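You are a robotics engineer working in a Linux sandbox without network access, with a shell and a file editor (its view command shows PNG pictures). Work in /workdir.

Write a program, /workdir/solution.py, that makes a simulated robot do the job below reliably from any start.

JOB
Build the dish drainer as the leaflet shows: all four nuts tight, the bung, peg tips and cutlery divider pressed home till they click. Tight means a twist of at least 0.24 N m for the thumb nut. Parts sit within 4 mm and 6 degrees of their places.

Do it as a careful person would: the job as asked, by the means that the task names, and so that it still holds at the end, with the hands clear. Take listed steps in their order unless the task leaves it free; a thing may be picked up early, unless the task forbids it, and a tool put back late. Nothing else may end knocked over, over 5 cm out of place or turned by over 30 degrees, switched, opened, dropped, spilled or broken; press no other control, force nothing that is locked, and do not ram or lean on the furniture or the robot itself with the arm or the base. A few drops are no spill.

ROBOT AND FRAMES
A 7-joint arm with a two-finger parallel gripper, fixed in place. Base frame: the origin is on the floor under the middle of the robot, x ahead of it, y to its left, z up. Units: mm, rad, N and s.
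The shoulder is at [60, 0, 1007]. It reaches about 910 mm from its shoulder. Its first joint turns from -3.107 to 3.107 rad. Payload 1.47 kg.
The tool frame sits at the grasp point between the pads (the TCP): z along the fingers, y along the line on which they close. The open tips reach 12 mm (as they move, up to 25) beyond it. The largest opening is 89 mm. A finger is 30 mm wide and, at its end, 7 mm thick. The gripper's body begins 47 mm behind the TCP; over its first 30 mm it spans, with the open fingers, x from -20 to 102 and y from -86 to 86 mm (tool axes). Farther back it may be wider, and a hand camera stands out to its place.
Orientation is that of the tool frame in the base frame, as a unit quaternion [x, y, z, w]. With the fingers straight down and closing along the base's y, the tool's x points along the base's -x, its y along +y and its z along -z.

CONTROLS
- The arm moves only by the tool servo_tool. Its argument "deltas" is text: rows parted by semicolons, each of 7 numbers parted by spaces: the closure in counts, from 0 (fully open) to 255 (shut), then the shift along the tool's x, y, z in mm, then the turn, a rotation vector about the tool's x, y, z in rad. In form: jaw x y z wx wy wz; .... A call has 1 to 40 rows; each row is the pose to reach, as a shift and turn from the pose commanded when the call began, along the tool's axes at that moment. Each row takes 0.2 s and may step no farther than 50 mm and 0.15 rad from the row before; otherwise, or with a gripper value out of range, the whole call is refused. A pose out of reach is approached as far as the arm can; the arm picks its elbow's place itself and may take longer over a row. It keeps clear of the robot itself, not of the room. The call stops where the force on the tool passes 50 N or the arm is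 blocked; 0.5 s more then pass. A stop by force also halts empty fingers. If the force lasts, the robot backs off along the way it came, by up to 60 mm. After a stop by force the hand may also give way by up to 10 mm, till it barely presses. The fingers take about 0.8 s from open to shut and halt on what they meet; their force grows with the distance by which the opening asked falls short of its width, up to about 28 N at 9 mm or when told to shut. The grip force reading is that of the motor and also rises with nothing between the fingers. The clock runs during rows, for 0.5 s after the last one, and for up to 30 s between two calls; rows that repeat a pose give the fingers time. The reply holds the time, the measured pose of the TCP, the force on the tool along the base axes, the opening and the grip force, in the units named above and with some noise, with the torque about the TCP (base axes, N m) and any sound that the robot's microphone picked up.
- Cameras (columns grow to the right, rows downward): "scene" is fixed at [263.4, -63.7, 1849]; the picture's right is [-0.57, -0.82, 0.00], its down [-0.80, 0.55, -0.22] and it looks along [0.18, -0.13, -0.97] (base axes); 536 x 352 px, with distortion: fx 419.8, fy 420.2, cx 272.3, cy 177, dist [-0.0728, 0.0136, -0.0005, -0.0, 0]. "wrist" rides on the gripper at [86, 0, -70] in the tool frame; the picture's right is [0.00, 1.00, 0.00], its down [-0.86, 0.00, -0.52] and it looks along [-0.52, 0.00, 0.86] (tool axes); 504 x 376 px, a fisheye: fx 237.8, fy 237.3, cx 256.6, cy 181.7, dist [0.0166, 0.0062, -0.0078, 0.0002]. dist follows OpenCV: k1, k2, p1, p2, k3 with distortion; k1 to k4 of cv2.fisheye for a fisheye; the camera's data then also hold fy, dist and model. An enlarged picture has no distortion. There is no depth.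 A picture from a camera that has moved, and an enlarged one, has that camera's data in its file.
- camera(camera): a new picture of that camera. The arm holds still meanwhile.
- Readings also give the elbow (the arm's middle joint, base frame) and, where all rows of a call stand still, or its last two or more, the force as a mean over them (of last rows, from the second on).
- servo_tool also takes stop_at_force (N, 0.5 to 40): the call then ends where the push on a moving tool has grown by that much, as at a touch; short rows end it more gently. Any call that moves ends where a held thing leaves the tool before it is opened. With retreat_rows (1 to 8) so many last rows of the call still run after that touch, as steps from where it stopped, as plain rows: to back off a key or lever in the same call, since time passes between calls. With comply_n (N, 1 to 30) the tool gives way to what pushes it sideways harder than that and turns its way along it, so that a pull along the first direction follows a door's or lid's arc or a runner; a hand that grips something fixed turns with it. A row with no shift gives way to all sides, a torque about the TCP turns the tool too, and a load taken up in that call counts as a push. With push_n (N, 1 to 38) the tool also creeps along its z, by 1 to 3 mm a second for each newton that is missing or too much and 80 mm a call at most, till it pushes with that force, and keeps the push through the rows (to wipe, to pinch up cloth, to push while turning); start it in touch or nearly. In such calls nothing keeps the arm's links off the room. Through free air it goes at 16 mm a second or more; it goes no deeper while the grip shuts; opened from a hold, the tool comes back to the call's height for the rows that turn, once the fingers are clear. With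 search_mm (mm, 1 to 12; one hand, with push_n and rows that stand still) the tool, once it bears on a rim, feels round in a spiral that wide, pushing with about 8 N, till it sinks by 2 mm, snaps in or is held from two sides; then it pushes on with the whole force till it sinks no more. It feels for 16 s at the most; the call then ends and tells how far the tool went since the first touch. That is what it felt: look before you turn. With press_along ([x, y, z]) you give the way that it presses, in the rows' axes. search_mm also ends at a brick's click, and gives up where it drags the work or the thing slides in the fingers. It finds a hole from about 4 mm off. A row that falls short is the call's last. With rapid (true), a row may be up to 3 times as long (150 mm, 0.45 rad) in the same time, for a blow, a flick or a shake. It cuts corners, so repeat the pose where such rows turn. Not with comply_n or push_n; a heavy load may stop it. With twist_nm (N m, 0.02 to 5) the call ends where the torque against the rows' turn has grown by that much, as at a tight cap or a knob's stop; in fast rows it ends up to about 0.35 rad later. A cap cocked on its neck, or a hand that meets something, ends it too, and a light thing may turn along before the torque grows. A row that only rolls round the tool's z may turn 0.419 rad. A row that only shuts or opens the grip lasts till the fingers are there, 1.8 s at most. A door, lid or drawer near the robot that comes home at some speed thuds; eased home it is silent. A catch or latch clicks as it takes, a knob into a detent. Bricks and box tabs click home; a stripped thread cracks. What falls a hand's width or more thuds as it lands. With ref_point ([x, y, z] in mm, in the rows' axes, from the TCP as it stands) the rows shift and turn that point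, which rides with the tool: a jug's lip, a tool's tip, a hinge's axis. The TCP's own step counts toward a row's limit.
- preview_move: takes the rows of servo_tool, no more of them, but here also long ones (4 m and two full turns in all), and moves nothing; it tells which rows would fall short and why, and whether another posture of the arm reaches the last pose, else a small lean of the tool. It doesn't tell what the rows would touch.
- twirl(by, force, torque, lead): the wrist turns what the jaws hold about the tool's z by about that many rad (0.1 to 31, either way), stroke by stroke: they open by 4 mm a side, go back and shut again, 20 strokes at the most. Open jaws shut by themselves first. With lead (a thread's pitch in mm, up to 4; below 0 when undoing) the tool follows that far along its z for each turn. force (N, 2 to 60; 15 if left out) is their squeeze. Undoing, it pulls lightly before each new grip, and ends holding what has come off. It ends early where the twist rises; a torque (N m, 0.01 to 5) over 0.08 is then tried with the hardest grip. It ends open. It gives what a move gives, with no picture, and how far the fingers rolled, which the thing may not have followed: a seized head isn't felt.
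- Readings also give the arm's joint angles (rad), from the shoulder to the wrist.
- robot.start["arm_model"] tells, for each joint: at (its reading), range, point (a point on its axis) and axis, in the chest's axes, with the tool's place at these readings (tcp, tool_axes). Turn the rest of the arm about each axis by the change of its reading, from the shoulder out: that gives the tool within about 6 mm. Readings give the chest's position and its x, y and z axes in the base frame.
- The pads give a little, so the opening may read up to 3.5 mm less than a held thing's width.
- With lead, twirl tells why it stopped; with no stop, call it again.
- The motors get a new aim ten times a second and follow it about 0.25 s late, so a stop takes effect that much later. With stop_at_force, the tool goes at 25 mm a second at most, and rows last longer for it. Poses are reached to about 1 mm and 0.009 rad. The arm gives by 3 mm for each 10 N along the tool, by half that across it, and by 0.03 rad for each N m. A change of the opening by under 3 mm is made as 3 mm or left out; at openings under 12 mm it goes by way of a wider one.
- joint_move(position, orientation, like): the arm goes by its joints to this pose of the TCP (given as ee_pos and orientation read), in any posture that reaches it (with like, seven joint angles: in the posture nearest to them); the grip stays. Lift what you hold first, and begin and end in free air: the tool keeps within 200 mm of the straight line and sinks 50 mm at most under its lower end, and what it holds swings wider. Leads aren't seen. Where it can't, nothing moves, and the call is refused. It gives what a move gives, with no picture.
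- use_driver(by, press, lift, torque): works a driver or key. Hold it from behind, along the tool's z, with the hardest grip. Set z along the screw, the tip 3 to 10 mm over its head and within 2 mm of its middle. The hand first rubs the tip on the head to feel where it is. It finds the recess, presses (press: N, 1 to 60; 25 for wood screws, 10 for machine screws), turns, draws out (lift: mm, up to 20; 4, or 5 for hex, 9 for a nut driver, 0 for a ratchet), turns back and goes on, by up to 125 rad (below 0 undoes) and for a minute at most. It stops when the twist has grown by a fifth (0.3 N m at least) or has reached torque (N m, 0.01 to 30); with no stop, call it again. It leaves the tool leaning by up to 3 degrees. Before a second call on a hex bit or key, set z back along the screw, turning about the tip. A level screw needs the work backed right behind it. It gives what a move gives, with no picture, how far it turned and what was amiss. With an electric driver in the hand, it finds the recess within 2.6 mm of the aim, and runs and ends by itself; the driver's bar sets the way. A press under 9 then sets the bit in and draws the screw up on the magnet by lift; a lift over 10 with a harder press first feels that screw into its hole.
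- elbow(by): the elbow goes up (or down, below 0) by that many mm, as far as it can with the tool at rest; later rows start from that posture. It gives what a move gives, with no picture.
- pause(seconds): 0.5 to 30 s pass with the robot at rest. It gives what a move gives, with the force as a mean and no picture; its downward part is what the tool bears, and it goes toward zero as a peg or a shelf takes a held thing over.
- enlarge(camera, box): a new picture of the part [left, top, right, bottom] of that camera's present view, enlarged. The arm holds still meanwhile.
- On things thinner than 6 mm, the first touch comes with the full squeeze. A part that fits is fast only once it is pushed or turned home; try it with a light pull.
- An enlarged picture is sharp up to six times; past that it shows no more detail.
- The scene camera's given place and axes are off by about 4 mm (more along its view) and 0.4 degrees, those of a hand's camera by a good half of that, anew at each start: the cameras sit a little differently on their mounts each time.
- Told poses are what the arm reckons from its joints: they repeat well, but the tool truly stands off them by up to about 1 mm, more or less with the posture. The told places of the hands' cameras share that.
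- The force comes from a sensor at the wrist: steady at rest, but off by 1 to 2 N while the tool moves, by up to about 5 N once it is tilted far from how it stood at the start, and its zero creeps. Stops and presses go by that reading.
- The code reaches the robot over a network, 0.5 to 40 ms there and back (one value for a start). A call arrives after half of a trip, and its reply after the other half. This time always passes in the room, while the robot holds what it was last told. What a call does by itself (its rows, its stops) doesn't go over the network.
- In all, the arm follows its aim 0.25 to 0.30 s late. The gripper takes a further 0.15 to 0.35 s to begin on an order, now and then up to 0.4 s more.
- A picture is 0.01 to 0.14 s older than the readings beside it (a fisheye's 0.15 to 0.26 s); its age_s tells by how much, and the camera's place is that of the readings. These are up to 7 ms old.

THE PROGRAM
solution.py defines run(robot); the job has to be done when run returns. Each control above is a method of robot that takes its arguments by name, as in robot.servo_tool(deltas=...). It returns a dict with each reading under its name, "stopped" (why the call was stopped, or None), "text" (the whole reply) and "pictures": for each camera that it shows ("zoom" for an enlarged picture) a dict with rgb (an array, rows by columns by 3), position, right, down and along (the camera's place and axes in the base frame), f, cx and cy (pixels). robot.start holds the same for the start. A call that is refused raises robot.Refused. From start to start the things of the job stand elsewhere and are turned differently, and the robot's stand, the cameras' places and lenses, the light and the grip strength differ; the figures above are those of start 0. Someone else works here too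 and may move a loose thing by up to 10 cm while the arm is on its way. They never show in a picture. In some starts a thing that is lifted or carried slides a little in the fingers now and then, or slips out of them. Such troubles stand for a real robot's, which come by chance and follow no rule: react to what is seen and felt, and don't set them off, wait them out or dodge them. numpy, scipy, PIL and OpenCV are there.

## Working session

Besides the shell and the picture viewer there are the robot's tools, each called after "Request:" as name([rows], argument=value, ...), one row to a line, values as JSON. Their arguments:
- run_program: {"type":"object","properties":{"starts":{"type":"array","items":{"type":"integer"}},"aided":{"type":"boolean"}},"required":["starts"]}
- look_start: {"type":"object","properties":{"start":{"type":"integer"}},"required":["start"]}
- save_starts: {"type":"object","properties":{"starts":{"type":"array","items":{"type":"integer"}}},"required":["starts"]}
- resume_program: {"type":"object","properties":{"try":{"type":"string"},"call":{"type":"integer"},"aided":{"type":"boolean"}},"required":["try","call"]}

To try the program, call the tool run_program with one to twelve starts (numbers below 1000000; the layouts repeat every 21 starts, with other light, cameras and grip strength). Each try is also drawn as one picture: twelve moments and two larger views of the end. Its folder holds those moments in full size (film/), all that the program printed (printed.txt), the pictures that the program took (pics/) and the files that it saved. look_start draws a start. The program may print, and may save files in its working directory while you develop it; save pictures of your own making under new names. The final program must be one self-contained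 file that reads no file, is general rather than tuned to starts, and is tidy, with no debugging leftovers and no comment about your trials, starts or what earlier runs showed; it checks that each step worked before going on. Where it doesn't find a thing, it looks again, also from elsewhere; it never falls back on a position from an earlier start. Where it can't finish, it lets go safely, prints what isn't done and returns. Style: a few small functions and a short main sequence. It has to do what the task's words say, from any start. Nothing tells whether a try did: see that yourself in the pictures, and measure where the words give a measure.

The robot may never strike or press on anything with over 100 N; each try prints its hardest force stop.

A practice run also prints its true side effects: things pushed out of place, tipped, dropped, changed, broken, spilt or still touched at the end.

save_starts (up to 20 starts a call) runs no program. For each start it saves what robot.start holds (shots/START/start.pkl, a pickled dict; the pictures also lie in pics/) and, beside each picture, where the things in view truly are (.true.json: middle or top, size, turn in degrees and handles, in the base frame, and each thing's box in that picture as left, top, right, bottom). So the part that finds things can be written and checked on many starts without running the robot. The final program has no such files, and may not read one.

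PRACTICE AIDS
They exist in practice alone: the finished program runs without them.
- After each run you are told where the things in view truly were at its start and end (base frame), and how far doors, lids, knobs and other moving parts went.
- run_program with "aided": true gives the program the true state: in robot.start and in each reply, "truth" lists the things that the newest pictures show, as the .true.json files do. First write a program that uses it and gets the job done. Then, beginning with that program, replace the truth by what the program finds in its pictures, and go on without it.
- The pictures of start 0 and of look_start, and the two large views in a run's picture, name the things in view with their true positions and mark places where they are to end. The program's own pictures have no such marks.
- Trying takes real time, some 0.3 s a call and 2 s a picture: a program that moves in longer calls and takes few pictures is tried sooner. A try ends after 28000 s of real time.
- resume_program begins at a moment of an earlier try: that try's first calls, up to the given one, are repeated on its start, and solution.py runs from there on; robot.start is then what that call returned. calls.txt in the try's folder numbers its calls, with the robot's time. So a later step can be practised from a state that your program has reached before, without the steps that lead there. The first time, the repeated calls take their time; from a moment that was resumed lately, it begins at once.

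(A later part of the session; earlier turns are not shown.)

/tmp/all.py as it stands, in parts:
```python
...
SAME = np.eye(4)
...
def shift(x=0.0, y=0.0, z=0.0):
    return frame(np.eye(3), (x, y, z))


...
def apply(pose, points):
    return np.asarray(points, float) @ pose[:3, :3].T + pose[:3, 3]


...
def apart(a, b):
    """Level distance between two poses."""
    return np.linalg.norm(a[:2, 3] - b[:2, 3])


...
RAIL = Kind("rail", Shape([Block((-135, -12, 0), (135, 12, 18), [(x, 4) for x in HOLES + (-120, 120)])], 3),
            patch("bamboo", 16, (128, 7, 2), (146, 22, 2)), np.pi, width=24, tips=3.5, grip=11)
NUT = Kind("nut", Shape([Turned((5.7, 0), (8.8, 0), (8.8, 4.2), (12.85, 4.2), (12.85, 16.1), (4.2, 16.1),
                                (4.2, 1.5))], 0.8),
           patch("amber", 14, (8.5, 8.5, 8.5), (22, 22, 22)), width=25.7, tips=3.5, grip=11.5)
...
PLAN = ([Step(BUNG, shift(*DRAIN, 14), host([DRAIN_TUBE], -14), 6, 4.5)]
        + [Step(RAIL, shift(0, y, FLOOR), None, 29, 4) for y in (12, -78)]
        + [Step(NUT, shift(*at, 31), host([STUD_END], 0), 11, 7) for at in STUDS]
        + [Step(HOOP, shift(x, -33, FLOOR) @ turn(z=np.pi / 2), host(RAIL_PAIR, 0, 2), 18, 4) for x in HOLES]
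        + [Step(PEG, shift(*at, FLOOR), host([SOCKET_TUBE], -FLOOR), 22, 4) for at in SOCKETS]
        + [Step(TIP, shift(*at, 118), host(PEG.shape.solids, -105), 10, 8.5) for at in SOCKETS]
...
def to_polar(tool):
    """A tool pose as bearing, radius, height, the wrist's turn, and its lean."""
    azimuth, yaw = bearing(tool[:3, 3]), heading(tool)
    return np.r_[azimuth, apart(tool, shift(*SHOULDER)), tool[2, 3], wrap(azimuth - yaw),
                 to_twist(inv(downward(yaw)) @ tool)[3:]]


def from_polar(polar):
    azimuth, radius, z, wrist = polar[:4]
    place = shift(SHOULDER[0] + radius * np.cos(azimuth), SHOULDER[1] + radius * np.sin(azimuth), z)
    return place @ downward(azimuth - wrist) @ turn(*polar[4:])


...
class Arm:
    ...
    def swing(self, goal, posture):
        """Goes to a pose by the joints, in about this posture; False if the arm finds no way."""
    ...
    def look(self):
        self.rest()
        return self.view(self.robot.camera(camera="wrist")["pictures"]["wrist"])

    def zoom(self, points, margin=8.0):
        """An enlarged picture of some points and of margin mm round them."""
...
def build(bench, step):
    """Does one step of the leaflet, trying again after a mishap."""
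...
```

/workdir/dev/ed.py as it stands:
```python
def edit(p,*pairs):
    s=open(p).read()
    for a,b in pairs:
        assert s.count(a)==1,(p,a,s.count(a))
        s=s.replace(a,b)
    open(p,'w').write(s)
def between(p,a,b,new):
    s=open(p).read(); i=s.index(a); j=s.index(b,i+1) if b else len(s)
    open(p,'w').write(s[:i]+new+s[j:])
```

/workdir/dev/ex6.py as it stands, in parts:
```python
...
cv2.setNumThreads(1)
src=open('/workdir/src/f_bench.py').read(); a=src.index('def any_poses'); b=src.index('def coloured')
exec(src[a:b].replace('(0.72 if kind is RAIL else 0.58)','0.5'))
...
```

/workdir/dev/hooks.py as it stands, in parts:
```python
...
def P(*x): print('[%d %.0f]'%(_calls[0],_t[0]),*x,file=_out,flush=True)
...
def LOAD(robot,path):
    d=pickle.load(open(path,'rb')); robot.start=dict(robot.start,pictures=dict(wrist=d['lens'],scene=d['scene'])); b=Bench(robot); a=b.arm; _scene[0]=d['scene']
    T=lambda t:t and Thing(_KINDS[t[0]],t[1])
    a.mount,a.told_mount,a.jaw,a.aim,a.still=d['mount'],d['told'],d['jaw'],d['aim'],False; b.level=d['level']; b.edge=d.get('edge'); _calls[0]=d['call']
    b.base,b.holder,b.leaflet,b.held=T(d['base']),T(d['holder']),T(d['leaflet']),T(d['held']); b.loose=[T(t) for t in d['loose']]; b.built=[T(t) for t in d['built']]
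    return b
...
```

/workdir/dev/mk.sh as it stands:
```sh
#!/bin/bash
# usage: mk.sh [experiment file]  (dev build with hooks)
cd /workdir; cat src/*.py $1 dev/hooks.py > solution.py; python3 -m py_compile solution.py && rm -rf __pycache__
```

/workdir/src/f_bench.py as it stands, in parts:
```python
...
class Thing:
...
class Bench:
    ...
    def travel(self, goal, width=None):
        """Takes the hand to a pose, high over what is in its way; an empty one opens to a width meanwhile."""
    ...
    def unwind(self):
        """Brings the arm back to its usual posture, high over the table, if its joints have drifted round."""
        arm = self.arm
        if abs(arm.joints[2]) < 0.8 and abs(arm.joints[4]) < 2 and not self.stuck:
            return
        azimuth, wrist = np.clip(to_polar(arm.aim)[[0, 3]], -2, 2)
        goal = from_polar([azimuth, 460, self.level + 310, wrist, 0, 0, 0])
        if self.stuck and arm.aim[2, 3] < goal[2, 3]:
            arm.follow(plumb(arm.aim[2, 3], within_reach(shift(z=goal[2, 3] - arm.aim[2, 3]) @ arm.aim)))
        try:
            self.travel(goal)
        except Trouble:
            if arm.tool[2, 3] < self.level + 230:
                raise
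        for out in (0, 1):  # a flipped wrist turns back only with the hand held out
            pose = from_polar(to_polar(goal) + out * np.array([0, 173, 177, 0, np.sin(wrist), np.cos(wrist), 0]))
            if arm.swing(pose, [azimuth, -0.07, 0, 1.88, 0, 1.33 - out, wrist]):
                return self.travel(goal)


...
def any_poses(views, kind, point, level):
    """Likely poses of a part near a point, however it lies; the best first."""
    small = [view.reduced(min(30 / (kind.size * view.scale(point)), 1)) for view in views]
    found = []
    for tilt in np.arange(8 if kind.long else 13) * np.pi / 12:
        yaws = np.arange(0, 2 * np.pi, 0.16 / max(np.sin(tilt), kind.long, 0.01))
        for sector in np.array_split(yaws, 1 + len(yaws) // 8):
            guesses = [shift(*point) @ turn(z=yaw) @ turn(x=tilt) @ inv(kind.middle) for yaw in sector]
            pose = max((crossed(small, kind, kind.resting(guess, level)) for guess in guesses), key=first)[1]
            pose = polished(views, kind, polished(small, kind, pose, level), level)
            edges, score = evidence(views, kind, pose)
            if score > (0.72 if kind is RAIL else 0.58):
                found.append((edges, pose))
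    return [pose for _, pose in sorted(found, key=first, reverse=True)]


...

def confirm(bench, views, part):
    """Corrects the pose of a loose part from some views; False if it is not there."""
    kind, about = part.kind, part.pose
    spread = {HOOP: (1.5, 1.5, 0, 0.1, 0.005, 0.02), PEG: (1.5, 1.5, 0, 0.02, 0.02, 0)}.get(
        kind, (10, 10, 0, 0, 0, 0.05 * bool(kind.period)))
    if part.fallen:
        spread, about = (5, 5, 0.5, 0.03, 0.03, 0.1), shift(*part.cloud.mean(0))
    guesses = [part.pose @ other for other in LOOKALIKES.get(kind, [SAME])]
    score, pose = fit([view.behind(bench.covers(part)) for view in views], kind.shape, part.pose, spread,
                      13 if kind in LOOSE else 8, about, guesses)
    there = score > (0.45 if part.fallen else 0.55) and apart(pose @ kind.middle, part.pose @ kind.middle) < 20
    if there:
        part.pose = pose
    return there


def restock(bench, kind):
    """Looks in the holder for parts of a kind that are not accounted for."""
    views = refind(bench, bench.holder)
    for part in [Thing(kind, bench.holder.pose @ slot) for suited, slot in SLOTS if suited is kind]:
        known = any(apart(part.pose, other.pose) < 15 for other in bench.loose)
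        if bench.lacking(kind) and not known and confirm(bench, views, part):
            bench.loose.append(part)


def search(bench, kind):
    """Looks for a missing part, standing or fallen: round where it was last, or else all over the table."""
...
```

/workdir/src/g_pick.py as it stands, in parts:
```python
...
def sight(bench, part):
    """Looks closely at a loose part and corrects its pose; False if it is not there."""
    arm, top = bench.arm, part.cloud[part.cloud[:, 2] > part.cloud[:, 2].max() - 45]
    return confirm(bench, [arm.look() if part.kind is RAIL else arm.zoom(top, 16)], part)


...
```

View /tmp/t.jpg

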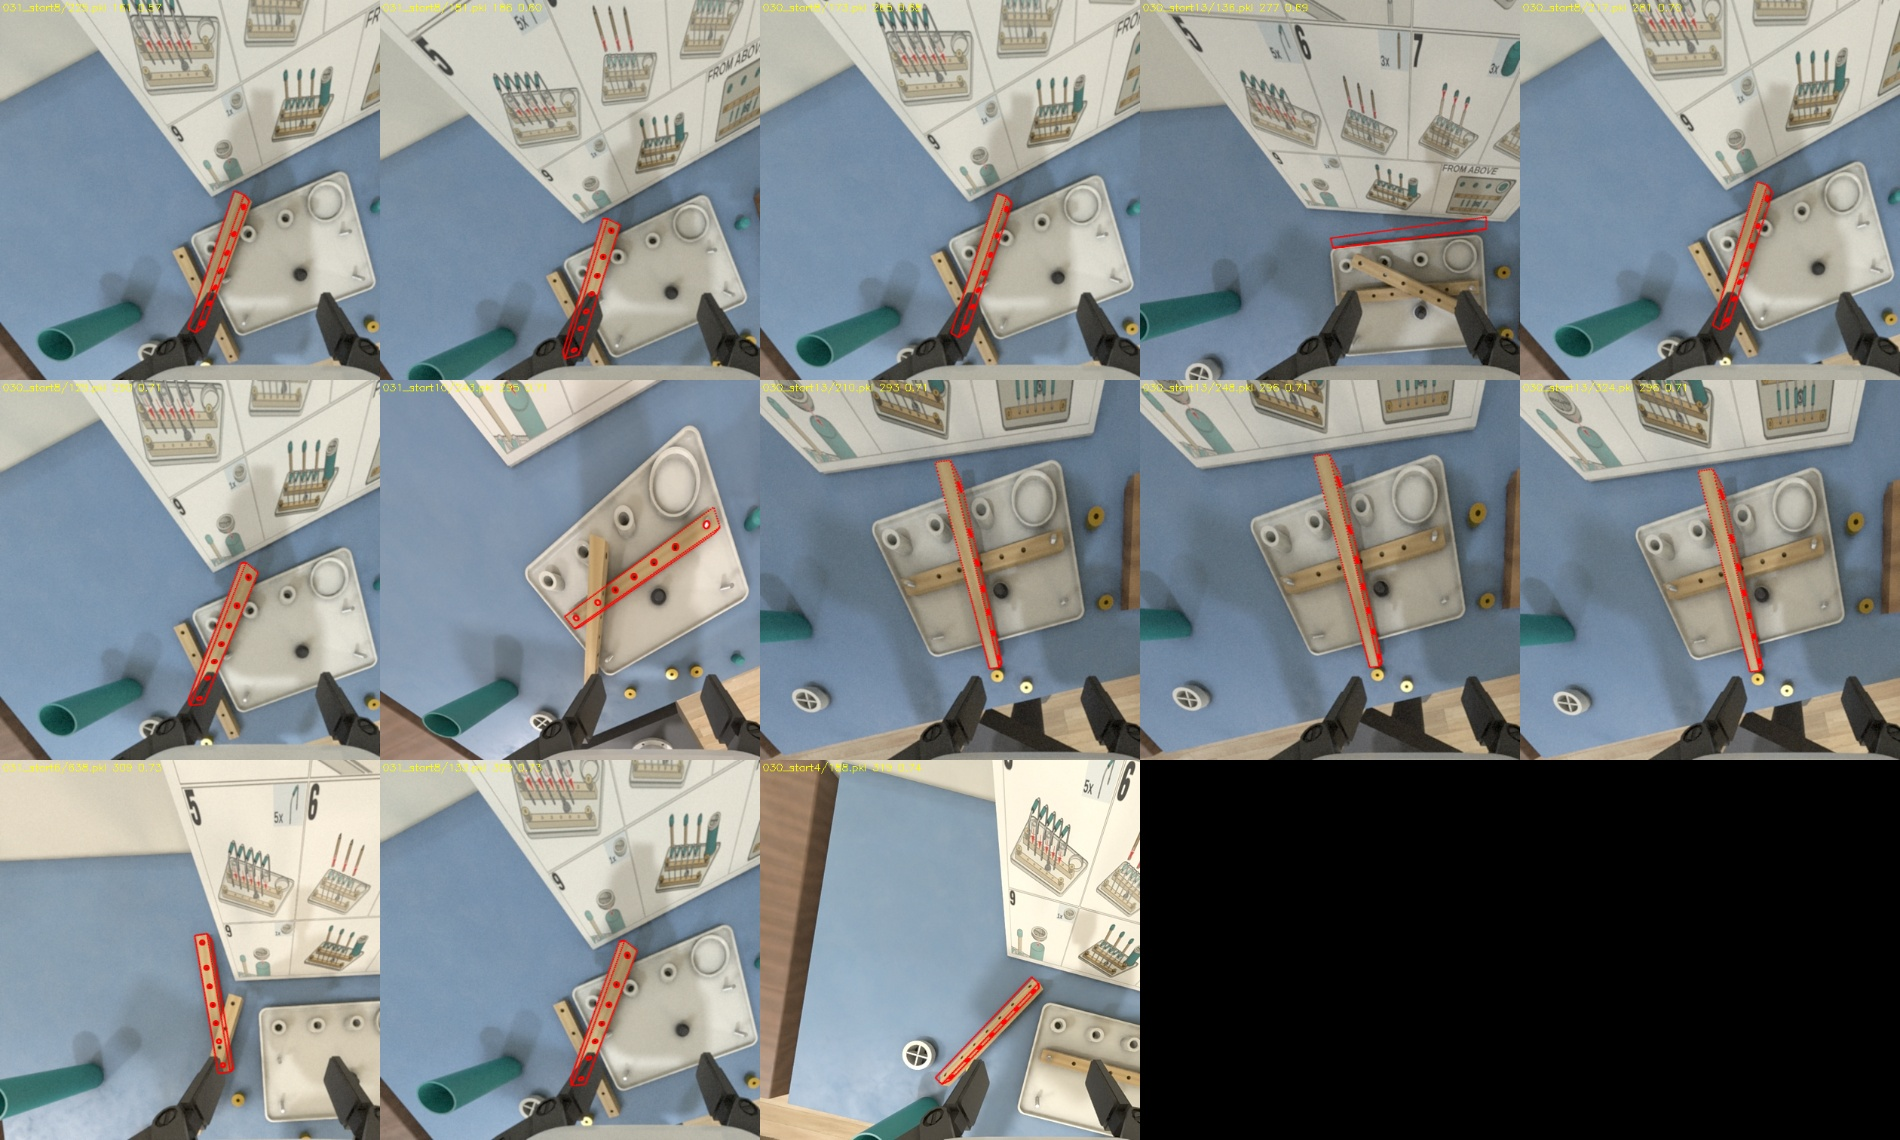

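```bash
cd /workdir; python3 - <<'E'
exec(open('dev/ed.py').read())
edit('src/f_bench.py',("if score > (0.72 if kind is RAIL else 0.58):","if score > 0.58:"),
("def confirm(bench, views, part):","def confirm(bench, views, part, needed):"),
("there = score > (0.45 if part.fallen else 0.55) and apart","there = score > needed and apart"),
("not known and confirm(bench, views, part):","not known and confirm(bench, views, part, 0.35):"))
edit('src/g_pick.py',("""    return confirm(bench, [arm.look() if part.kind is RAIL else arm.zoom(top, 16)], part)
""","""    view = arm.look() if part.kind is RAIL else arm.zoom(top, 16)
    return confirm(bench, [view], part, 0.45 if part.fallen else 0.55)
"""))
E
cd dev; cat plan.py | head -30; (time python3 plan.py 028_start42 028_start54 028_start57 028_start60) 2>&1 | tail -12; grep -n "STATE\|PRINT" ../runs/031_start11/out.txt | cut -c1-140 | head -30
```

```text
# offline planning of all steps from the first saved state of some runs
exec(open('/workdir/dev/base.py').read())
K={v.name:v for v in list(globals().values()) if isinstance(v,Kind)}
def load(f):
    d=pickle.load(open(f,'rb')); b=Bench.__new__(Bench); T=lambda t:t and Thing(K[t[0]],t[1])
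    b.level=d['level']; b.base,b.holder,b.leaflet,b.held=T(d['base']),T(d['holder']),T(d['leaflet']),None; b.loose=[T(t) for t in d['loose']]; b.built=[T(t) for t in d['built']]; b.bumps=[]; b.edge=d.get('edge'); b.arm=type('A',(),dict(aim=d['aim']))(); return b
def plan(s):
    f=sorted(glob.glob(f'/workdir/runs/{s}/state_*.pkl'),key=lambda n:int(n.split('_')[-1][:-4]))[0]; b=load(f); o=[]
    for step in PLAN:
        parts=[p for p in b.loose if p.kind is step.kind]
        if not parts: o.append(step.kind.name+'?'); continue
        cost,g,part=min((best_grasp(b,p,b.base.pose@step.seat)+(p,) for p in parts),key=first)
        if g is None: o.append(step.kind.name+'INF')
        else:
            po=to_polar(g@SAME) ; pit=to_twist(inv(downward(heading(g)))@g)[3:]
            x=''+(' p%.2f'%pit[1] if abs(pit[1])>0.05 else '')+(' r%.2f'%pit[0] if abs(pit[0])>0.05 else '')+(' high' if step.kind is HOOP and g[2,3]>104 else '')+(' off' if step.kind is RAIL and abs(g[0,3])>30 else '')
            rc=recline(stance(part)@g); x+=(' REC%.2f'%rc if rc>0.5 else '')
            if x or cost>8: o.append('%s %.0f%s'%(step.kind.name,cost,x))
        b.loose.remove(part); b.built.append(Thing(step.kind,step.seat))
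    return s+': '+'; '.join(o)
if __name__=='__main__':
    from multiprocessing import Pool
    for l in Pool(2).imap(plan,[s for s in sys.argv[1:] if glob.glob(f"/workdir/runs/{s}/state_*.pkl")]): print(l,flush=True)
028_start42: rail 14 p-0.15 off; hoop 6 r0.12; hoop 7 p-0.15 r0.12; peg 5 p0.15; peg 7 p0.30; peg 8 p0.45; tip 10; tip 11 p0.45; cup 9; divider 10
028_start54: rail 8; peg 5 p0.15; tip 14 p0.30; tip 15 p0.60; tip 17 p0.75; cup 10; divider 13 p0.30
028_start57: bung 8; nut 10; peg 5 p0.15; tip 9; tip 10; tip 13 p0.30; cup 9; divider 11

real	1m10.801s
user	1m44.229s
sys	0m0.095s
28:[29 60] STATE step 0 bung
48:[44 83] PRINT trying again: the bung slipped out of the fingers
63:[57 106] PRINT trying again: the bung is not as it was
171:[106 200] STATE step 1 rail
195:[123 225] PRINT trying again: the rail slipped out of the fingers
237:[156 270] STATE step 2 rail
262:[174 298] PRINT trying again: the rail slipped out of the fingers
304:[207 339] STATE step 3 nut
325:[223 368] PRINT trying again: the nut slipped out of the fingers
423:[262 429] STATE step 4 nut
446:[280 461] PRINT trying again: the nut slipped out of the fingers
486:[313 512] STATE step 5 nut
498:[322 530] PRINT trying again: the nut is not as it was
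586:[354 605] PRINT trying again: the nut slipped out of the fingers
601:[367 629] PRINT trying again: the nut is not as it was
700:[406 717] PRINT trying again: the nut does not go in as it is held
715:[419 735] PRINT trying again: the nut is not as it was
806:[454 806] PRINT trying again: joint_move was refused: it found no way there; nothing moved
808:[456 807] PRINT trying again: joint_move was refused: it found no way there; nothing moved
810:[458 808] PRINT trying again: joint_move was refused: it found no way there; nothing moved
812:[460 809] PRINT trying again: joint_move was refused: it found no way there; nothing moved
814:[462 810] PRINT trying again: joint_move was refused: it found no way there; nothing moved
816:[464 811] PRINT trying again: joint_move was refused: it found no way there; nothing moved
818:[466 812] PRINT trying again: joint_move was refused: it found no way there; nothing moved
820:[468 813] PRINT trying again: joint_move was refused: it found no way there; nothing moved
822:[470 814] PRINT trying again: joint_move was refused: it found no way there; nothing moved
825:[471 816] STATE step 7 hoop
861:[498 870] STATE step 8 hoop
896:[524 914] STATE step 9 hoop
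931:[550 954] STATE step 10 hoop
```

```bash
cd /workdir; sed -n '796,808p' runs/031_start11/out.txt | cut -c1-200; cat > dev/x5.py <<'E'

def run(robot):
    b=LOAD(robot,'/workdir/runs/031_start11/state_313.pkl'); b.arm.aim=b.arm.tool; b.arm.jaw=0
    b.unwind(); P('unwound')
    b.unwind()
    build(b,PLAN[5]); P('DONE')
E
dev/mk.sh dev/x5.py
```

```text
[446 787]    WAY nut corners 1 n 36 z [37, 78, 84, 113, 126, 127, 125, 109, 60, 61, 54, 56] 64
[447 799]    servo 39 255 -44.6 325 -103 0.263 -0.884 -2.26  > 406.2 15.4 824.0 F -0.8 -0.7 -2.0 T 0.1 w 25.6 J1.8,0.8,-1.5,2.5,-2.7,-0.4,0.7
[448 800]    pause {'seconds': 0.5} > 406.5 15.6 823.9 F -0.9 -1.3 -1.8 T 0.13 w 25.6 J1.8,0.8,-1.5,2.5,-2.7,-0.4,0.7
[449 800]    fit sight_fixture BASE [394] 0.37 at [ 498.23 -116.79  739.41] d [-0.2   0.07 -0.29] [-0.02  0.07 -0.19] 0.2s
[450 800]    fit sight_held NUT [395] 0.75 at [419.47   2.59 803.07] d [ 0.06 -0.27 -0.04] [ 0.    0.13 -0.  ] 0.1s
[450 800]    fit sight_held NUT [396] 0.75 at [419.32   2.77 803.1 ] d [-0.09 -0.08 -0.02] [ 0.01  0.12 -0.  ] 0.0s
[450 800]    fit sight_held NUT [397] 0.75 at [419.5    2.55 803.07] d [ 0.08 -0.31 -0.04] [-0.    0.13  0.  ] 0.3s
[451 803]    servo 3 255 -52.9 0.285 -67 0 0 0  > 406.3 15.4 908.4 F -0.9 -1.0 -1.6 T 0.12 w 25.6 J1.9,0.8,-1.9,2.4,-2.7,-0.6,0.6
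[452 805]    servo 7 255 -147 83.3 -62 0.11 0.662 0.306  > 519.3 20.7 1048.8 F -0.7 -0.6 -1.1 T -0.01 w 25.6 J0.6,0.8,-1.2,1.2,-2.4,-1.7,0.7
[453 806]    elbow {'by': 200} > 519.3 20.3 1048.1 F -0.6 -0.5 -0.9 T -0.01 w 25.6 J0.3,0.5,-0.4,1.1,-2.9,-1.5,1.0 out of reach, approached as far as the arm can: row 1
[454 806] PRINT trying again: joint_move was refused: it found no way there; nothing moved
[455 807]    servo 2 255 -0.109 0.228 -1.6 -0.0007 0.0027 -0  > 519.2 20.5 1050.0 F -0.3 -0.8 -1.0 T -0.01 w 25.6 J0.3,0.5,-0.4,1.1,-2.9,-1.5,1.0
[456 807] PRINT trying again: joint_move was refused: it found no way there; nothing moved
```

Request:
resume_program(try="031_start11", call=452)

```text
start 11: the program ran to its end; ended at 922 s after 70 calls; force stops 0; side effects: none; picture: runs/033_start11/film.png
truly, at the start (base frame, mm): dish drainer base middle [499.0, -117.0, 761.0], turned -90.0 degrees; bamboo rail middle [544.0, 107.0, 749.0], turned -178.0 degrees; bamboo rail middle [311.0, 274.0, 749.0], turned 92.0 degrees; plate hoop middle [451.0, -423.0, 795.0], turned -96.0 degrees; plate hoop middle [447.0, -459.0, 795.0], turned -96.0 degrees; plate hoop middle [444.0, -495.0, 795.0], turned -96.0 degrees; plate hoop middle [441.0, -526.0, 795.0], turned -96.0 degrees; plate hoop middle [437.0, -567.0, 795.0], turned -96.0 degrees; glass peg middle [549.0, -443.0, 801.0], turned -96.0 degrees; glass peg middle [544.0, -502.0, 801.0], turned -96.0 degrees; glass peg middle [538.0, -562.0, 801.0], turned -96.0 degrees; cutlery cup middle [416.0, 211.0, 790.0], turned -5.0 degrees; drain bung middle [329.0, -185.0, 753.0], turned 169.0 degrees; thumb nut middle [303.0, -45.0, 748.0], turned 43.0 degrees; thumb nut middle [314.0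, -367.0, 748.0], turned 133.0 degrees; thumb nut middle [414.0, -313.0, 748.0], turned -122.0 degrees
truly, at the end (base frame, mm): dish drainer base middle [498.0, -116.0, 761.0], turned -90.0 degrees; bamboo rail middle [510.0, -116.0, 762.0], turned 90.0 degrees; bamboo rail middle [420.0, -117.0, 762.0], turned -90.0 degrees; plate hoop middle [451.0, -423.0, 795.0], turned -96.0 degrees; plate hoop middle [447.0, -459.0, 795.0], turned -96.0 degrees; plate hoop middle [444.0, -495.0, 795.0], turned -96.0 degrees; plate hoop middle [441.0, -526.0, 795.0], turned -96.0 degrees; plate hoop middle [437.0, -567.0, 795.0], turned -96.0 degrees; glass peg middle [549.0, -443.0, 801.0], turned -96.0 degrees; glass peg middle [544.0, -502.0, 801.0], turned -96.0 degrees; glass peg middle [538.0, -562.0, 801.0], turned -96.0 degrees; cutlery cup middle [416.0, 211.0, 790.0], turned -5.0 degrees; drain bung middle [465.0, -134.0, 767.0], turned 105.0 degrees; thumb nut middle [509.0, 4.0, 783.0], turned 120.0 degrees; thumb nut middle [419.0, 4.0, 779.0], turned 22.0 degrees; thumb nut middle [416.0, -311.0, 748.0], turned -121.0 degrees
```

```bash
cd /workdir; head -12 runs/033_start11/out.txt | cut -c1-260; grep -E "PRINT|DONE|TWIST" runs/033_start11/out.txt
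```

```text
[314 806]    servo 2 0 -0.143 0.307 -1.1 -0.0007 0.0027 -0  > 519.3 20.0 1049.7 F -0.3 -0.9 -0.6 T -0.01 w 88.8 J0.6,0.8,-1.2,1.2,-2.4,-1.7,0.7 heard: thud
[315 808]    elbow {'by': 200} > 519.6 19.7 1050.2 F -0.5 -0.9 -0.4 T -0.01 w 88.8 J0.2,0.5,-0.3,1.1,-3.0,-1.5,1.0 out of reach, approached as far as the arm can: row 1
[316 813]    joint {'position': [519.5378280153254, 20.615155176645697, 1049.6999996027334], 'like': [np.float64(0.04483056981993811), -0.07, 0, 1.88, 0, 1.33, np.float64(-1.9984317279770698)], 'orientation': [0.5219753405607872, 0.8529605757867419, 5.22287719
[317 814]    servo 2 0 0.842 0.358 0.504 0.0024 -0.0038 -0.0017  > 519.4 21.3 1049.1 F -0.6 -0.9 -0.1 T -0.01 w 88.8 J0.0,-0.1,0.0,1.9,0.0,1.3,-2.0
[317 814] unwound
[317 814] STATE step 5 nut
[317 814]    chose nut [ 414. -313.  740.] polar [472.6    1.37  -0.     0.  ] at [ 0. -0. 28.] 2.1s
[318 824]    servo 35 135 -249 -246 160 0 0 -2.15  > 413.5 -313.0 890.1 F -0.5 -0.7 -0.4 T -0.01 w 41.9 J-0.4,0.1,-0.4,2.2,0.0,0.9,1.3
[319 825]    pause {'seconds': 0.5} > 413.7 -312.8 890.3 F -0.4 -0.7 -0.5 T 0.0 w 41.9 J-0.4,0.1,-0.4,2.2,0.0,0.9,1.3
[320 825]    stock gone [('nut', [377.0, -336.0])] lack ['nut'] [1] 0.3s
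[321 828]    servo 11 0 56.2 146 -150 0.129 0.202 -1.12  > 259.9 -288.6 1039.7 F -0.6 -0.8 -0.5 T 0.03 w 88.8 J-0.4,-0.7,-0.5,2.4,-0.4,1.2,0.3
[322 829]    pause {'seconds': 0.5} > 260.0 -288.6 1039.6 F -0.8 -0.9 -0.7 T 0.04 w 88.8 J-0.4,-0.7,-0.5,2.4,-0.4,1.2,0.3
[379 918]    TWIST 0.43
[383 922] DONE
```

```bash
cd /workdir; cat > dev/x5.py <<'E'

def run(robot):
    b=LOAD(robot,'/workdir/runs/031_start11/state_313.pkl'); b.arm.aim=b.arm.tool; b.arm.jaw=255
    b.held=Thing(NUT,inv(b.arm.tool)@shift(*apply(b.arm.tool,(0,0,21)))); b.taken=Thing(NUT,SAME,fallen=True)
    b.unwind(); P('unwound')
E
dev/mk.sh dev/x5.py
```

```text
(no output)
```

Request:
resume_program(try="031_start11", call=452)

```text
start 11: the program ran to its end; ended at 807 s after 4 calls; force stops 0; side effects: dr nut1 is still touched; picture: runs/034_start11/film.png
truly, at the start (base frame, mm): dish drainer base middle [499.0, -117.0, 761.0], turned -90.0 degrees; bamboo rail middle [544.0, 107.0, 749.0], turned -178.0 degrees; bamboo rail middle [311.0, 274.0, 749.0], turned 92.0 degrees; plate hoop middle [451.0, -423.0, 795.0], turned -96.0 degrees; plate hoop middle [447.0, -459.0, 795.0], turned -96.0 degrees; plate hoop middle [444.0, -495.0, 795.0], turned -96.0 degrees; plate hoop middle [441.0, -526.0, 795.0], turned -96.0 degrees; plate hoop middle [437.0, -567.0, 795.0], turned -96.0 degrees; glass peg middle [549.0, -443.0, 801.0], turned -96.0 degrees; glass peg middle [544.0, -502.0, 801.0], turned -96.0 degrees; glass peg middle [538.0, -562.0, 801.0], turned -96.0 degrees; cutlery cup middle [416.0, 211.0, 790.0], turned -5.0 degrees; drain bung middle [329.0, -185.0, 753.0], turned 169.0 degrees; thumb nut middle [303.0, -45.0, 748.0], turned 43.0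 degrees; thumb nut middle [314.0, -367.0, 748.0], turned 133.0 degrees; thumb nut middle [414.0, -313.0, 748.0], turned -122.0 degrees
truly, at the end (base frame, mm): dish drainer base middle [498.0, -116.0, 761.0], turned -90.0 degrees; bamboo rail middle [510.0, -116.0, 762.0], turned 90.0 degrees; bamboo rail middle [420.0, -117.0, 762.0], turned -90.0 degrees; plate hoop middle [451.0, -423.0, 795.0], turned -96.0 degrees; plate hoop middle [447.0, -459.0, 795.0], turned -96.0 degrees; plate hoop middle [444.0, -495.0, 795.0], turned -96.0 degrees; plate hoop middle [441.0, -526.0, 795.0], turned -96.0 degrees; plate hoop middle [437.0, -567.0, 795.0], turned -96.0 degrees; glass peg middle [549.0, -443.0, 801.0], turned -96.0 degrees; glass peg middle [544.0, -502.0, 801.0], turned -96.0 degrees; glass peg middle [538.0, -562.0, 801.0], turned -96.0 degrees; cutlery cup middle [416.0, 211.0, 790.0], turned -5.0 degrees; drain bung middle [465.0, -135.0, 767.0], turned 105.0 degrees; thumb nut middle [509.0, 4.0, 783.0], turned 123.0 degrees; thumb nut middle [523.0, 14.0, 1029.0], turned 124.0 degrees; thumb nut middle [416.0, -311.0, 748.0], turned -121.0 degrees
```

```bash
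cd /workdir; sed -e 's/{.position.*} >/>/' runs/034_start11/out.txt | head -12 | cut -c1-260
```

```text
[314 806]    servo 2 255 -0.143 0.307 -1.1 -0.0007 0.0027 -0  > 519.2 20.5 1049.7 F -0.6 -0.8 -1.1 T -0.01 w 25.6 J0.6,0.8,-1.2,1.2,-2.4,-1.7,0.7
[315 807]    elbow {'by': 200} > 519.5 20.0 1050.4 F -0.5 -1.1 -0.9 T -0.01 w 25.6 J0.2,0.5,-0.3,1.1,-3.0,-1.5,1.0 out of reach, approached as far as the arm can: row 1
[317 807] unwound
[317 807] end
```

```bash
cd /workdir; python3 - <<'E'
exec(open('dev/ed.py').read())
edit('src/f_bench.py',("""        for out in (0, 1):  # a flipped wrist turns back only with the hand held out
            pose = from_polar(to_polar(goal) + out * np.array([0, 173, 177, 0, np.sin(wrist), np.cos(wrist), 0]))
            if arm.swing(pose, [azimuth, -0.07, 0, 1.88, 0, 1.33 - out, wrist]):
                return self.travel(goal)
""","""        if arm.swing(goal, [azimuth, -0.07, 0, 1.88, 0, 1.33, wrist]):
            self.travel(goal)
"""))
E
for r in 031_start1 031_start2 031_start6 031_start8 031_start16; do echo == $r; grep -E "STATE|FAILED|DROP" runs/$r/out.txt | cut -c1-60 | tr '\n' ';' | sed 's/STATE step//g'; echo; done
```

```text
== 031_start1
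[28 58]  0 bung;[40 80] DROP bung [514. 102. 782.];[176 339]  1 rail;[190 359] DROP rail [340. 480. 798.];[226 407]  2 rail;[241 428] DROP rail [351. 380. 798.];[299 510]  3 nut;[313 536] DROP nut [ 96. 460. 766.];[344 586]  4 nut;[359 615] DROP nut [526. -54. 773.];[393 675]  5 nut;[430 761] DROP nut [433. 193. 815.];[535 943]  7 hoop;[562 991]  8 hoop;[588 1034]  9 hoop;[615 1076]  10 hoop;[649 1126]  11 hoop;[675 1164]  12 peg;[700 1205]  13 peg;[725 1244]  14 peg;[751 1282]  15 tip;[762 1307] DROP tip [618. 179. 772.];[800 1364]  16 tip;[812 1389] DROP tip [594. 214. 774.];[814 1392] NOT DROPPED;[831 1416]  17 tip;[938 1589] DROP tip [247. 506. 775.];[999 1715]  18 cup;[1012 1742] DROP cup [171. 388. 768.];[1014 1745] NOT DROPPED;[1092 1933]  19 divider;[1105 1961] DROP divider [177. 372. 768.];[1793 2696] FAILED divider the divider could not be fitted;
== 031_start2
[28 58]  0 bung;[41 78] DROP bung [ 404. -155.  772.];[98 184]  1 rail;[115 207] DROP rail [533.  60. 775.];[246 386]  2 rail;[434 724] FAILED rail the rail could not be fitted;[434 724]  3 nut;[459 784] DROP nut [ 393. -175.  772.];[492 837]  4 nut;[504 861] DROP nut [ 400. -300.  782.];[537 907]  5 nut;[582 982] DROP nut [416. -41. 805.];[625 1040]  7 hoop;[652 1086]  8 hoop;[677 1127]  9 hoop;[702 1168]  10 hoop;[729 1209]  11 hoop;[755 1253]  12 peg;[780 1291]  13 peg;[811 1341]  14 peg;[836 1378]  15 tip;[848 1402] DROP tip [ 356. -479.  766.];[909 1512]  16 tip;[923 1539] DROP tip [ 487. -598.  772.];[925 1541] NOT DROPPED;[947 1574]  17 tip;[960 1590] DROP tip [ 535. -664.  763.];[1000 1644]  18 cup;[1014 1672] DROP cup [ 367. -101.  772.];[1048 1721]  19 divider;[1062 1749] DROP divider [354. 195. 766.];
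== 031_start6
[67 124]  0 bung;[85 158] DROP bung [415. 140. 766.];[122 206]  1 rail;[138 228] DROP rail [357. 446. 774.];[426 699] FAILED rail the rail could not be fitted;[426 699]  2 rail;[520 842] DROP rail [397. 380. 798.];[605 965]  3 nut;[618 988] DROP nut [396. 240. 790.];[661 1053]  4 nut;[696 1120] DROP nut [486. 268. 794.];[761 1236]  5 nut;[774 1263] DROP nut [331. 365. 765.];[805 1301]  7 hoop;[838 1350]  8 hoop;[863 1390]  9 hoop;[889 1430]  10 hoop;[914 1474]  11 hoop;[940 1516]  12 peg;[966 1554]  13 peg;[991 1590]  14 peg;[1016 1625]  15 tip;[1027 1647] DROP tip [574.  -2. 766.];[1065 1704]  16 tip;[1102 1772] DROP tip [678.  71. 785.];[1154 1858]  17 tip;[1168 1881] DROP tip [782. 203. 771.];[1207 1930]  18 cup;[1220 1954] DROP cup [196. 509. 766.];[1304 2128]  19 divider;[1318 2160] DROP divider [397. 174. 779.];
== 031_start8
[28 60]  0 bung;[41 84] DROP bung [ 328. -361.  772.];[139 286]  1 rail;[154 307] DROP rail [504. -52. 797.];[334 613] FAILED rail the rail could not be fitted;[334 613]  2 rail;[448 827] DROP rail [431. -92. 798.];[450 830] NOT DROPPED;[578 1012] FAILED rail the rail could not be fitted;
== 031_start16
[67 129]  0 bung;[82 163] DROP bung [526.  86. 796.];[785 1708] FAILED bung the bung could not be fitted;[785 1708]  1 rail;[798 1739] DROP rail [307. 483. 791.];[833 1786]  2 rail;[848 1809] DROP rail [156. 679. 766.];[885 1863]  3 nut;[898 1890] DROP nut [374. 321. 783.];[939 1952]  4 nut;[952 1981] DROP nut [537. 173. 794.];[983 2026]  5 nut;[996 2046] DROP nut [277. 382. 779.];[1116 2253]  7 hoop;[1144 2302]  8 hoop;[1169 2342]  9 hoop;[1195 2380]  10 hoop;[1221 2419]  11 hoop;[1246 2454]  12 peg;[1272 2499]  13 peg;[1296 2535]  14 peg;[1322 2571]  15 tip;[1335 2598] DROP tip [237. 430. 778.];[1372 2657]  16 tip;[1409 2724] DROP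 tip [304. 416. 793.];[1518 2907]  17 tip;[2006 3873] FAILED tip the tip could not be fitted;
```

```bash
cd /workdir; awk -F'[][ ]' '$2>=999 && $2<=1092' runs/031_start1/out.txt | grep -E "PRINT|DROP|EXAM|chose|REST|DONE" | cut -c1-150; for r in 6:140 8:156 2:117 16:84; do grep "^\[${r#*:} " runs/031_start${r%:*}/out.txt | head -2 | cut -c1-130; done
```

```text
[999 1715] DONE tip
[999 1715]    chose cup [256. 674. 740.] polar [703.68  -0.02   0.     0.15] at [ 0.  1. 92.] 0.8s
[1003 1723]    chose cup [256. 673. 740.] polar [701.3   -0.02   0.    -0.  ] at [-0.  0. 90.] 0.8s
[1012 1742] DROP cup [171. 388. 768.]
[1014 1745] NOT DROPPED
[1015 1746] PRINT trying again: the arm did not get to its goal
[1020 1760] PRINT trying again: the cup slipped out of the fingers
[1034 1776]    EXAMINE cup [381. 338.] None 14.5s ('0.02', [822, 823])
[1042 1796]    EXAMINE cup [414. 320.] None 14.3s ('0.01', [876, 877])
[1050 1815]    EXAMINE cup [400. 310.] None 14.9s ('0.07', [930, 931])
[1058 1836]    EXAMINE cup [456. 225.] None 15.1s ('0.03', [984, 985])
[1066 1857]    EXAMINE cup [238. 544.] (array([195.3, 583.1, 768.5]), 'lean 88', True) 15.2s ('0.78', [1038, 1039])
[1066 1857]    chose cup [195. 583. 768.] polar [568.86  -1.25  -0.     0.75] at [-0. 17. 81.] 7.7s
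[1069 1883]    chose cup [195. 583. 768.] polar [568.86  -1.25  -0.     0.75] at [-0. 17. 81.] 8.0s
[1092 1933] DONE cup
[1092 1933]    chose divider [147. 593. 740.] polar [599.33   0.38  -0.     0.  ] at [-0.  0. 28.] 2.1s
[140 231]    servo 1 255 0 0 0 0 0 0  > 409.8 397.8 818.3 F 0.1 0.2 0.1 T 0.01 w 0.0 J0.8,0.4,0.0,2.0,-0.0,0.8,0.7
[156 310]    servo 1 255 0 0 0 0 0 0  > 487.4 -117.2 825.5 F -0.1 0.0 -0.4 T 0.01 w 0.0 J-0.5,0.1,0.2,2.3,-0.0,0.7,0.9
[117 209]    servo 1 255 0 0 0 0 0 0  > 535.6 -10.6 825.9 F -0.1 -0.3 0.2 T 0.0 w 0.0 J-0.3,0.2,0.2,2.2,-0.1,0.7,0.8
[84 166]    servo 1 255 0 0 0 0 0 0  > 508.4 139.8 829.9 F -0.1 0.7 0.1 T 0.0 w 0.0 J0.5,0.2,-0.2,2.2,0.1,0.7,1.3
```

```bash
cd /workdir; grep "^\[1020 " runs/031_start1/out.txt | head -1 | cut -c1-130; cat > dev/x6.py <<'E'

CASES={231:('031_start6',122,140,[1,2],(357,446)),310:('031_start8',139,156,[1,2],(504,-52)),209:('031_start2',98,117,[1,2],(533,60)),
       166:('031_start16',67,84,[0],(526,86)),1760:('031_start1',999,1020,[18,19],(300,350))}
def run(robot):
    t=robot.start['t']; r,s,c,steps,xy=CASES[min(CASES,key=lambda k:abs(k-t))]
    b=LOAD(robot,'/workdir/runs/%s/state_%d.pkl'%(r,s)); _calls[0]=c; b.arm.aim=b.arm.tool; b.arm.jaw=255
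    line=[l for l in open('/workdir/runs/%s/out.txt'%r) if 'chose' in l and int(l[1:].split()[0])<=c][-1]
    at=np.array([float(v) for v in re.search(r'chose \w+ \[(.*?)\]',line).group(1).split()])
    b.loose.remove(min((p for p in b.loose if p.kind is PLAN[steps[0]].kind),key=lambda p:apart(p.pose,shift(*at))))
    b.lost=shift(*xy,770)
    for i in steps: build(b,PLAN[i]); P('DONE',PLAN[i].kind.name)
E
dev/mk.sh dev/x6.py
```

```text
[1020 1760]    pause {'seconds': 0.5} > 399.7 345.0 955.4 F -0.2 0.5 0.2 T -0.02 w 0.0 J1.0,0.1,-0.2,2.0,0.0,1.1,0.4
```

Request:
resume_program(try="031_start6", call=140)

```text
start 6: the program crashed; ended at 1356 s after 424 calls; force stops 0; side effects: none; picture: runs/035_start6/film.png
truly, at the start (base frame, mm): dish drainer base middle [537.0, 259.0, 761.0], turned -44.0 degrees; bamboo rail middle [450.0, 519.0, 749.0], turned -129.0 degrees; bamboo rail middle [313.0, 483.0, 749.0], turned 50.0 degrees; plate hoop middle [681.0, 90.0, 795.0], turned -43.0 degrees; plate hoop middle [707.0, 65.0, 795.0], turned -43.0 degrees; plate hoop middle [733.0, 41.0, 795.0], turned -43.0 degrees; plate hoop middle [756.0, 19.0, 795.0], turned -43.0 degrees; plate hoop middle [786.0, -9.0, 795.0], turned -43.0 degrees; glass peg middle [757.0, 156.0, 801.0], turned -43.0 degrees; glass peg middle [800.0, 115.0, 801.0], turned -43.0 degrees; glass peg middle [844.0, 74.0, 801.0], turned -43.0 degrees; cutlery cup middle [158.0, 619.0, 790.0], turned 95.0 degrees; drain bung middle [401.0, 130.0, 753.0], turned -14.0 degrees; thumb nut middle [340.0, 355.0, 748.0], turned -57.0 degrees; thumb nut middle [269.0, 223.0, 748.0], turned -62.0 degrees; thumb nut middle [629.0, -38.0, 748.0], turned 162.0 degrees
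truly, at the end (base frame, mm): dish drainer base middle [537.0, 259.0, 761.0], turned -44.0 degrees; bamboo rail middle [545.0, 267.0, 762.0], turned -44.0 degrees; bamboo rail middle [437.0, 180.0, 767.0], turned 100.0 degrees; plate hoop middle [681.0, 90.0, 795.0], turned -43.0 degrees; plate hoop middle [707.0, 65.0, 795.0], turned -43.0 degrees; plate hoop middle [733.0, 41.0, 795.0], turned -43.0 degrees; plate hoop middle [756.0, 19.0, 795.0], turned -43.0 degrees; plate hoop middle [786.0, -9.0, 795.0], turned -43.0 degrees; glass peg middle [757.0, 156.0, 801.0], turned -43.0 degrees; glass peg middle [800.0, 115.0, 801.0], turned -43.0 degrees; glass peg middle [844.0, 74.0, 801.0], turned -43.0 degrees; cutlery cup middle [158.0, 619.0, 790.0], turned 95.0 degrees; drain bung middle [527.0, 222.0, 767.0], turned -7.0 degrees; thumb nut middle [340.0, 355.0, 748.0], turned -57.0 degrees; thumb nut middle [269.0, 223.0, 748.0], turned -62.0 degrees; thumb nut middle [629.0, -38.0, 748.0], turned 162.0 degrees
trying again: the rail is not as it was
trying again: the rail is not as it was
trying again: the rail is not as it was
trying again: the fingers missed the rail
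trying again: the fingers missed the rail
trying again: the fingers missed the rail
trying again: the fingers missed the rail
trying again: the rail is out of reach or hemmed in
trying again: the rail is not as it was
trying again: the rail is not as it was
trying again: the rail is not as it was
trying again: the rail is not as it was
trying again: the fingers missed the rail
trying again: the fingers missed the rail
trying again: the fingers missed the rail
trying again: the fingers missed the rail
trying again: the rail is out of reach or hemmed in
trying again: the rail is not as it was
trying again: the rail is not as it was
trying again: the rail is not as it was
trying again: the rail is not as it was
Traceback (most recent call last):
  File "solution.py", line 2075, in run
    _scene[0]=robot.start.get('pictures',{}).get('scene'); _run2(robot)
                                                           ~~~~~^^^^^^^
  File "solution.py", line 2057, in run
    try: _run(Rec(robot))
         ~~~~^^^^^^^^^^^^
  File "solution.py", line 2009, in run
    for i in steps: build(b,PLAN[i]); P('DONE',PLAN[i].kind.name)
                    ~~~~~^^^^^^^^^^^
  File "solution.py", line 2086, in g
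    r=f(*a,**k)
  File "solution.py", line 1974, in build
    raise Trouble(f"the {step.kind.name} could not be fitted")
<run_path>.Trouble: the rail could not be fitted
```

Request:
resume_program(try="031_start8", call=156)

```text
start 8: the program ran to its end; ended at 687 s after 207 calls; force stops 0; side effects: none; picture: runs/036_start8/film.png
truly, at the start (base frame, mm): dish drainer base middle [459.0, -183.0, 761.0], turned -89.0 degrees; bamboo rail middle [422.0, 5.0, 749.0], turned 0.0 degrees; bamboo rail middle [531.0, 55.0, 749.0], turned -175.0 degrees; plate hoop middle [416.0, -448.0, 795.0], turned -92.0 degrees; plate hoop middle [414.0, -484.0, 795.0], turned -92.0 degrees; plate hoop middle [413.0, -520.0, 795.0], turned -92.0 degrees; plate hoop middle [411.0, -551.0, 795.0], turned -92.0 degrees; plate hoop middle [410.0, -592.0, 795.0], turned -92.0 degrees; glass peg middle [515.0, -462.0, 801.0], turned -92.0 degrees; glass peg middle [513.0, -522.0, 801.0], turned -92.0 degrees; glass peg middle [510.0, -582.0, 801.0], turned -92.0 degrees; cutlery cup middle [473.0, 187.0, 790.0], turned 100.0 degrees; drain bung middle [239.0, -481.0, 753.0], turned -88.0 degrees; thumb nut middle [259.0, -314.0, 748.0], turned -94.0 degrees; thumb nut middle [294.0, 73.0, 748.0], turned 115.0 degrees; thumb nut middle [237.0, -234.0, 748.0], turned 104.0 degrees
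truly, at the end (base frame, mm): dish drainer base middle [460.0, -182.0, 761.0], turned -89.0 degrees; bamboo rail middle [472.0, -181.0, 762.0], turned -89.0 degrees; bamboo rail middle [382.0, -184.0, 762.0], turned 91.0 degrees; plate hoop middle [416.0, -448.0, 795.0], turned -92.0 degrees; plate hoop middle [414.0, -484.0, 795.0], turned -92.0 degrees; plate hoop middle [413.0, -520.0, 795.0], turned -92.0 degrees; plate hoop middle [411.0, -551.0, 795.0], turned -92.0 degrees; plate hoop middle [410.0, -592.0, 795.0], turned -92.0 degrees; glass peg middle [515.0, -462.0, 801.0], turned -92.0 degrees; glass peg middle [513.0, -522.0, 801.0], turned -92.0 degrees; glass peg middle [510.0, -582.0, 801.0], turned -92.0 degrees; cutlery cup middle [473.0, 187.0, 790.0], turned 100.0 degrees; drain bung middle [427.0, -200.0, 767.0], turned 160.0 degrees; thumb nut middle [259.0, -314.0, 748.0], turned -94.0 degrees; thumb nut middle [237.0, -234.0, 748.0], turned 104.0 degrees; thumb nut middle [299.0, -468.0, 748.0], turned -64.0 degrees
trying again: the rail has moved in the fingers
trying again: the rail did not go in
trying again: the rail did not go in
trying again: the rail did not go in
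trying again: the rail did not go in
trying again: the rail is not as it was
trying again: the rail does not go in as it is held
```

Request:
resume_program(try="031_start2", call=117)

```text
start 2: the program crashed; ended at 1013 s after 900 calls; force stops 0; side effects: none; picture: runs/037_start2/film.png
truly, at the start (base frame, mm): dish drainer base middle [530.0, -153.0, 761.0], turned -86.0 degrees; bamboo rail middle [523.0, 65.0, 749.0], turned 179.0 degrees; bamboo rail middle [529.0, 131.0, 749.0], turned 3.0 degrees; plate hoop middle [482.0, -430.0, 795.0], turned -84.0 degrees; plate hoop middle [486.0, -466.0, 795.0], turned -84.0 degrees; plate hoop middle [490.0, -502.0, 795.0], turned -84.0 degrees; plate hoop middle [493.0, -533.0, 795.0], turned -84.0 degrees; plate hoop middle [497.0, -574.0, 795.0], turned -84.0 degrees; glass peg middle [583.0, -430.0, 801.0], turned -84.0 degrees; glass peg middle [589.0, -489.0, 801.0], turned -84.0 degrees; glass peg middle [595.0, -549.0, 801.0], turned -84.0 degrees; cutlery cup middle [505.0, 305.0, 790.0], turned -157.0 degrees; drain bung middle [373.0, -148.0, 753.0], turned -84.0 degrees; thumb nut middle [314.0, 155.0, 748.0], turned -136.0 degrees; thumb nut middle [365.0, -434.0, 748.0], turned -35.0 degrees; thumb nut middle [359.0, -265.0, 748.0], turned 164.0 degrees
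truly, at the end (base frame, mm): dish drainer base middle [530.0, -153.0, 761.0], turned -86.0 degrees; bamboo rail middle [542.0, -152.0, 775.0], turned -86.0 degrees; bamboo rail middle [532.0, -11.0, 769.0], turned 7.0 degrees; plate hoop middle [482.0, -430.0, 795.0], turned -84.0 degrees; plate hoop middle [486.0, -466.0, 795.0], turned -84.0 degrees; plate hoop middle [490.0, -502.0, 795.0], turned -84.0 degrees; plate hoop middle [493.0, -533.0, 795.0], turned -84.0 degrees; plate hoop middle [497.0, -574.0, 795.0], turned -84.0 degrees; glass peg middle [583.0, -430.0, 801.0], turned -84.0 degrees; glass peg middle [589.0, -489.0, 801.0], turned -84.0 degrees; glass peg middle [595.0, -549.0, 801.0], turned -84.0 degrees; cutlery cup middle [505.0, 305.0, 790.0], turned -157.0 degrees; drain bung middle [498.0, -173.0, 767.0], turned -117.0 degrees; thumb nut middle [314.0, 155.0, 748.0], turned -136.0 degrees; thumb nut middle [365.0, -434.0, 748.0], turned -35.0 degrees; thumb nut middle [359.0, -265.0, 748.0], turned 164.0 degrees
trying again: the rail does not go home
trying again: the rail does not go home
trying again: the rail does not go home
trying again: the rail does not go home
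trying again: the rail does not go home
trying again: the rail does not go home
trying again: the rail does not go home
trying again: the rail does not go home
trying again: the rail does not go home
trying again: the rail does not go home
trying again: the rail does not go home
trying again: the rail does not go home
trying again: the rail does not go home
trying again: the rail does not go home
trying again: the rail does not go home
trying again: the rail does not go home
trying again: the rail does not go home
trying again: the rail does not go home
trying again: the rail does not go home
trying again: the rail does not go home
Traceback (most recent call last):
  File "solution.py", line 2075, in run
    _scene[0]=robot.start.get('pictures',{}).get('scene'); _run2(robot)
                                                           ~~~~~^^^^^^^
  File "solution.py", line 2057, in run
    try: _run(Rec(robot))
         ~~~~^^^^^^^^^^^^
  File "solution.py", line 2009, in run
    for i in steps: build(b,PLAN[i]); P('DONE',PLAN[i].kind.name)
                    ~~~~~^^^^^^^^^^^
  File "solution.py", line 2086, in g
    r=f(*a,**k)
  File "solution.py", line 1974, in build
    raise Trouble(f"the {step.kind.name} could not be fitted")
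<run_path>.Trouble: the rail could not be fitted
```

Request:
resume_program(try="031_start16", call=84)

```text
start 16: the program ran to its end; ended at 410 s after 132 calls; force stops 0; side effects: none; picture: runs/038_start16/film.png
truly, at the start (base frame, mm): dish drainer base middle [478.0, 366.0, 761.0], turned -45.0 degrees; bamboo rail middle [274.0, 502.0, 749.0], turned 50.0 degrees; bamboo rail middle [137.0, 707.0, 749.0], turned 144.0 degrees; plate hoop middle [597.0, 141.0, 795.0], turned -45.0 degrees; plate hoop middle [623.0, 115.0, 795.0], turned -45.0 degrees; plate hoop middle [648.0, 90.0, 795.0], turned -45.0 degrees; plate hoop middle [670.0, 67.0, 795.0], turned -45.0 degrees; plate hoop middle [699.0, 39.0, 795.0], turned -45.0 degrees; glass peg middle [675.0, 204.0, 801.0], turned -45.0 degrees; glass peg middle [717.0, 162.0, 801.0], turned -45.0 degrees; glass peg middle [759.0, 119.0, 801.0], turned -45.0 degrees; cutlery cup middle [380.0, 739.0, 790.0], turned 114.0 degrees; drain bung middle [575.0, 6.0, 753.0], turned -129.0 degrees; thumb nut middle [355.0, 216.0, 748.0], turned -168.0 degrees; thumb nut middle [233.0, 374.0, 748.0], turned -41.0 degrees; thumb nut middle [470.0, 142.0, 748.0], turned -169.0 degrees
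truly, at the end (base frame, mm): dish drainer base middle [478.0, 366.0, 761.0], turned -45.0 degrees; bamboo rail middle [274.0, 502.0, 749.0], turned 50.0 degrees; bamboo rail middle [137.0, 707.0, 749.0], turned 144.0 degrees; plate hoop middle [597.0, 141.0, 795.0], turned -45.0 degrees; plate hoop middle [623.0, 115.0, 795.0], turned -45.0 degrees; plate hoop middle [648.0, 90.0, 795.0], turned -45.0 degrees; plate hoop middle [670.0, 67.0, 795.0], turned -45.0 degrees; plate hoop middle [699.0, 39.0, 795.0], turned -45.0 degrees; glass peg middle [675.0, 204.0, 801.0], turned -45.0 degrees; glass peg middle [717.0, 162.0, 801.0], turned -45.0 degrees; glass peg middle [759.0, 119.0, 801.0], turned -45.0 degrees; cutlery cup middle [380.0, 739.0, 790.0], turned 114.0 degrees; drain bung middle [467.0, 330.0, 767.0], turned 38.0 degrees; thumb nut middle [355.0, 216.0, 748.0], turned -168.0 degrees; thumb nut middle [233.0, 374.0, 748.0], turned -41.0 degrees; thumb nut middle [470.0, 142.0, 748.0], turned -169.0 degrees
trying again: the bung is not as it was
trying again: the bung is not as it was
trying again: the bung does not go in as it is held
```

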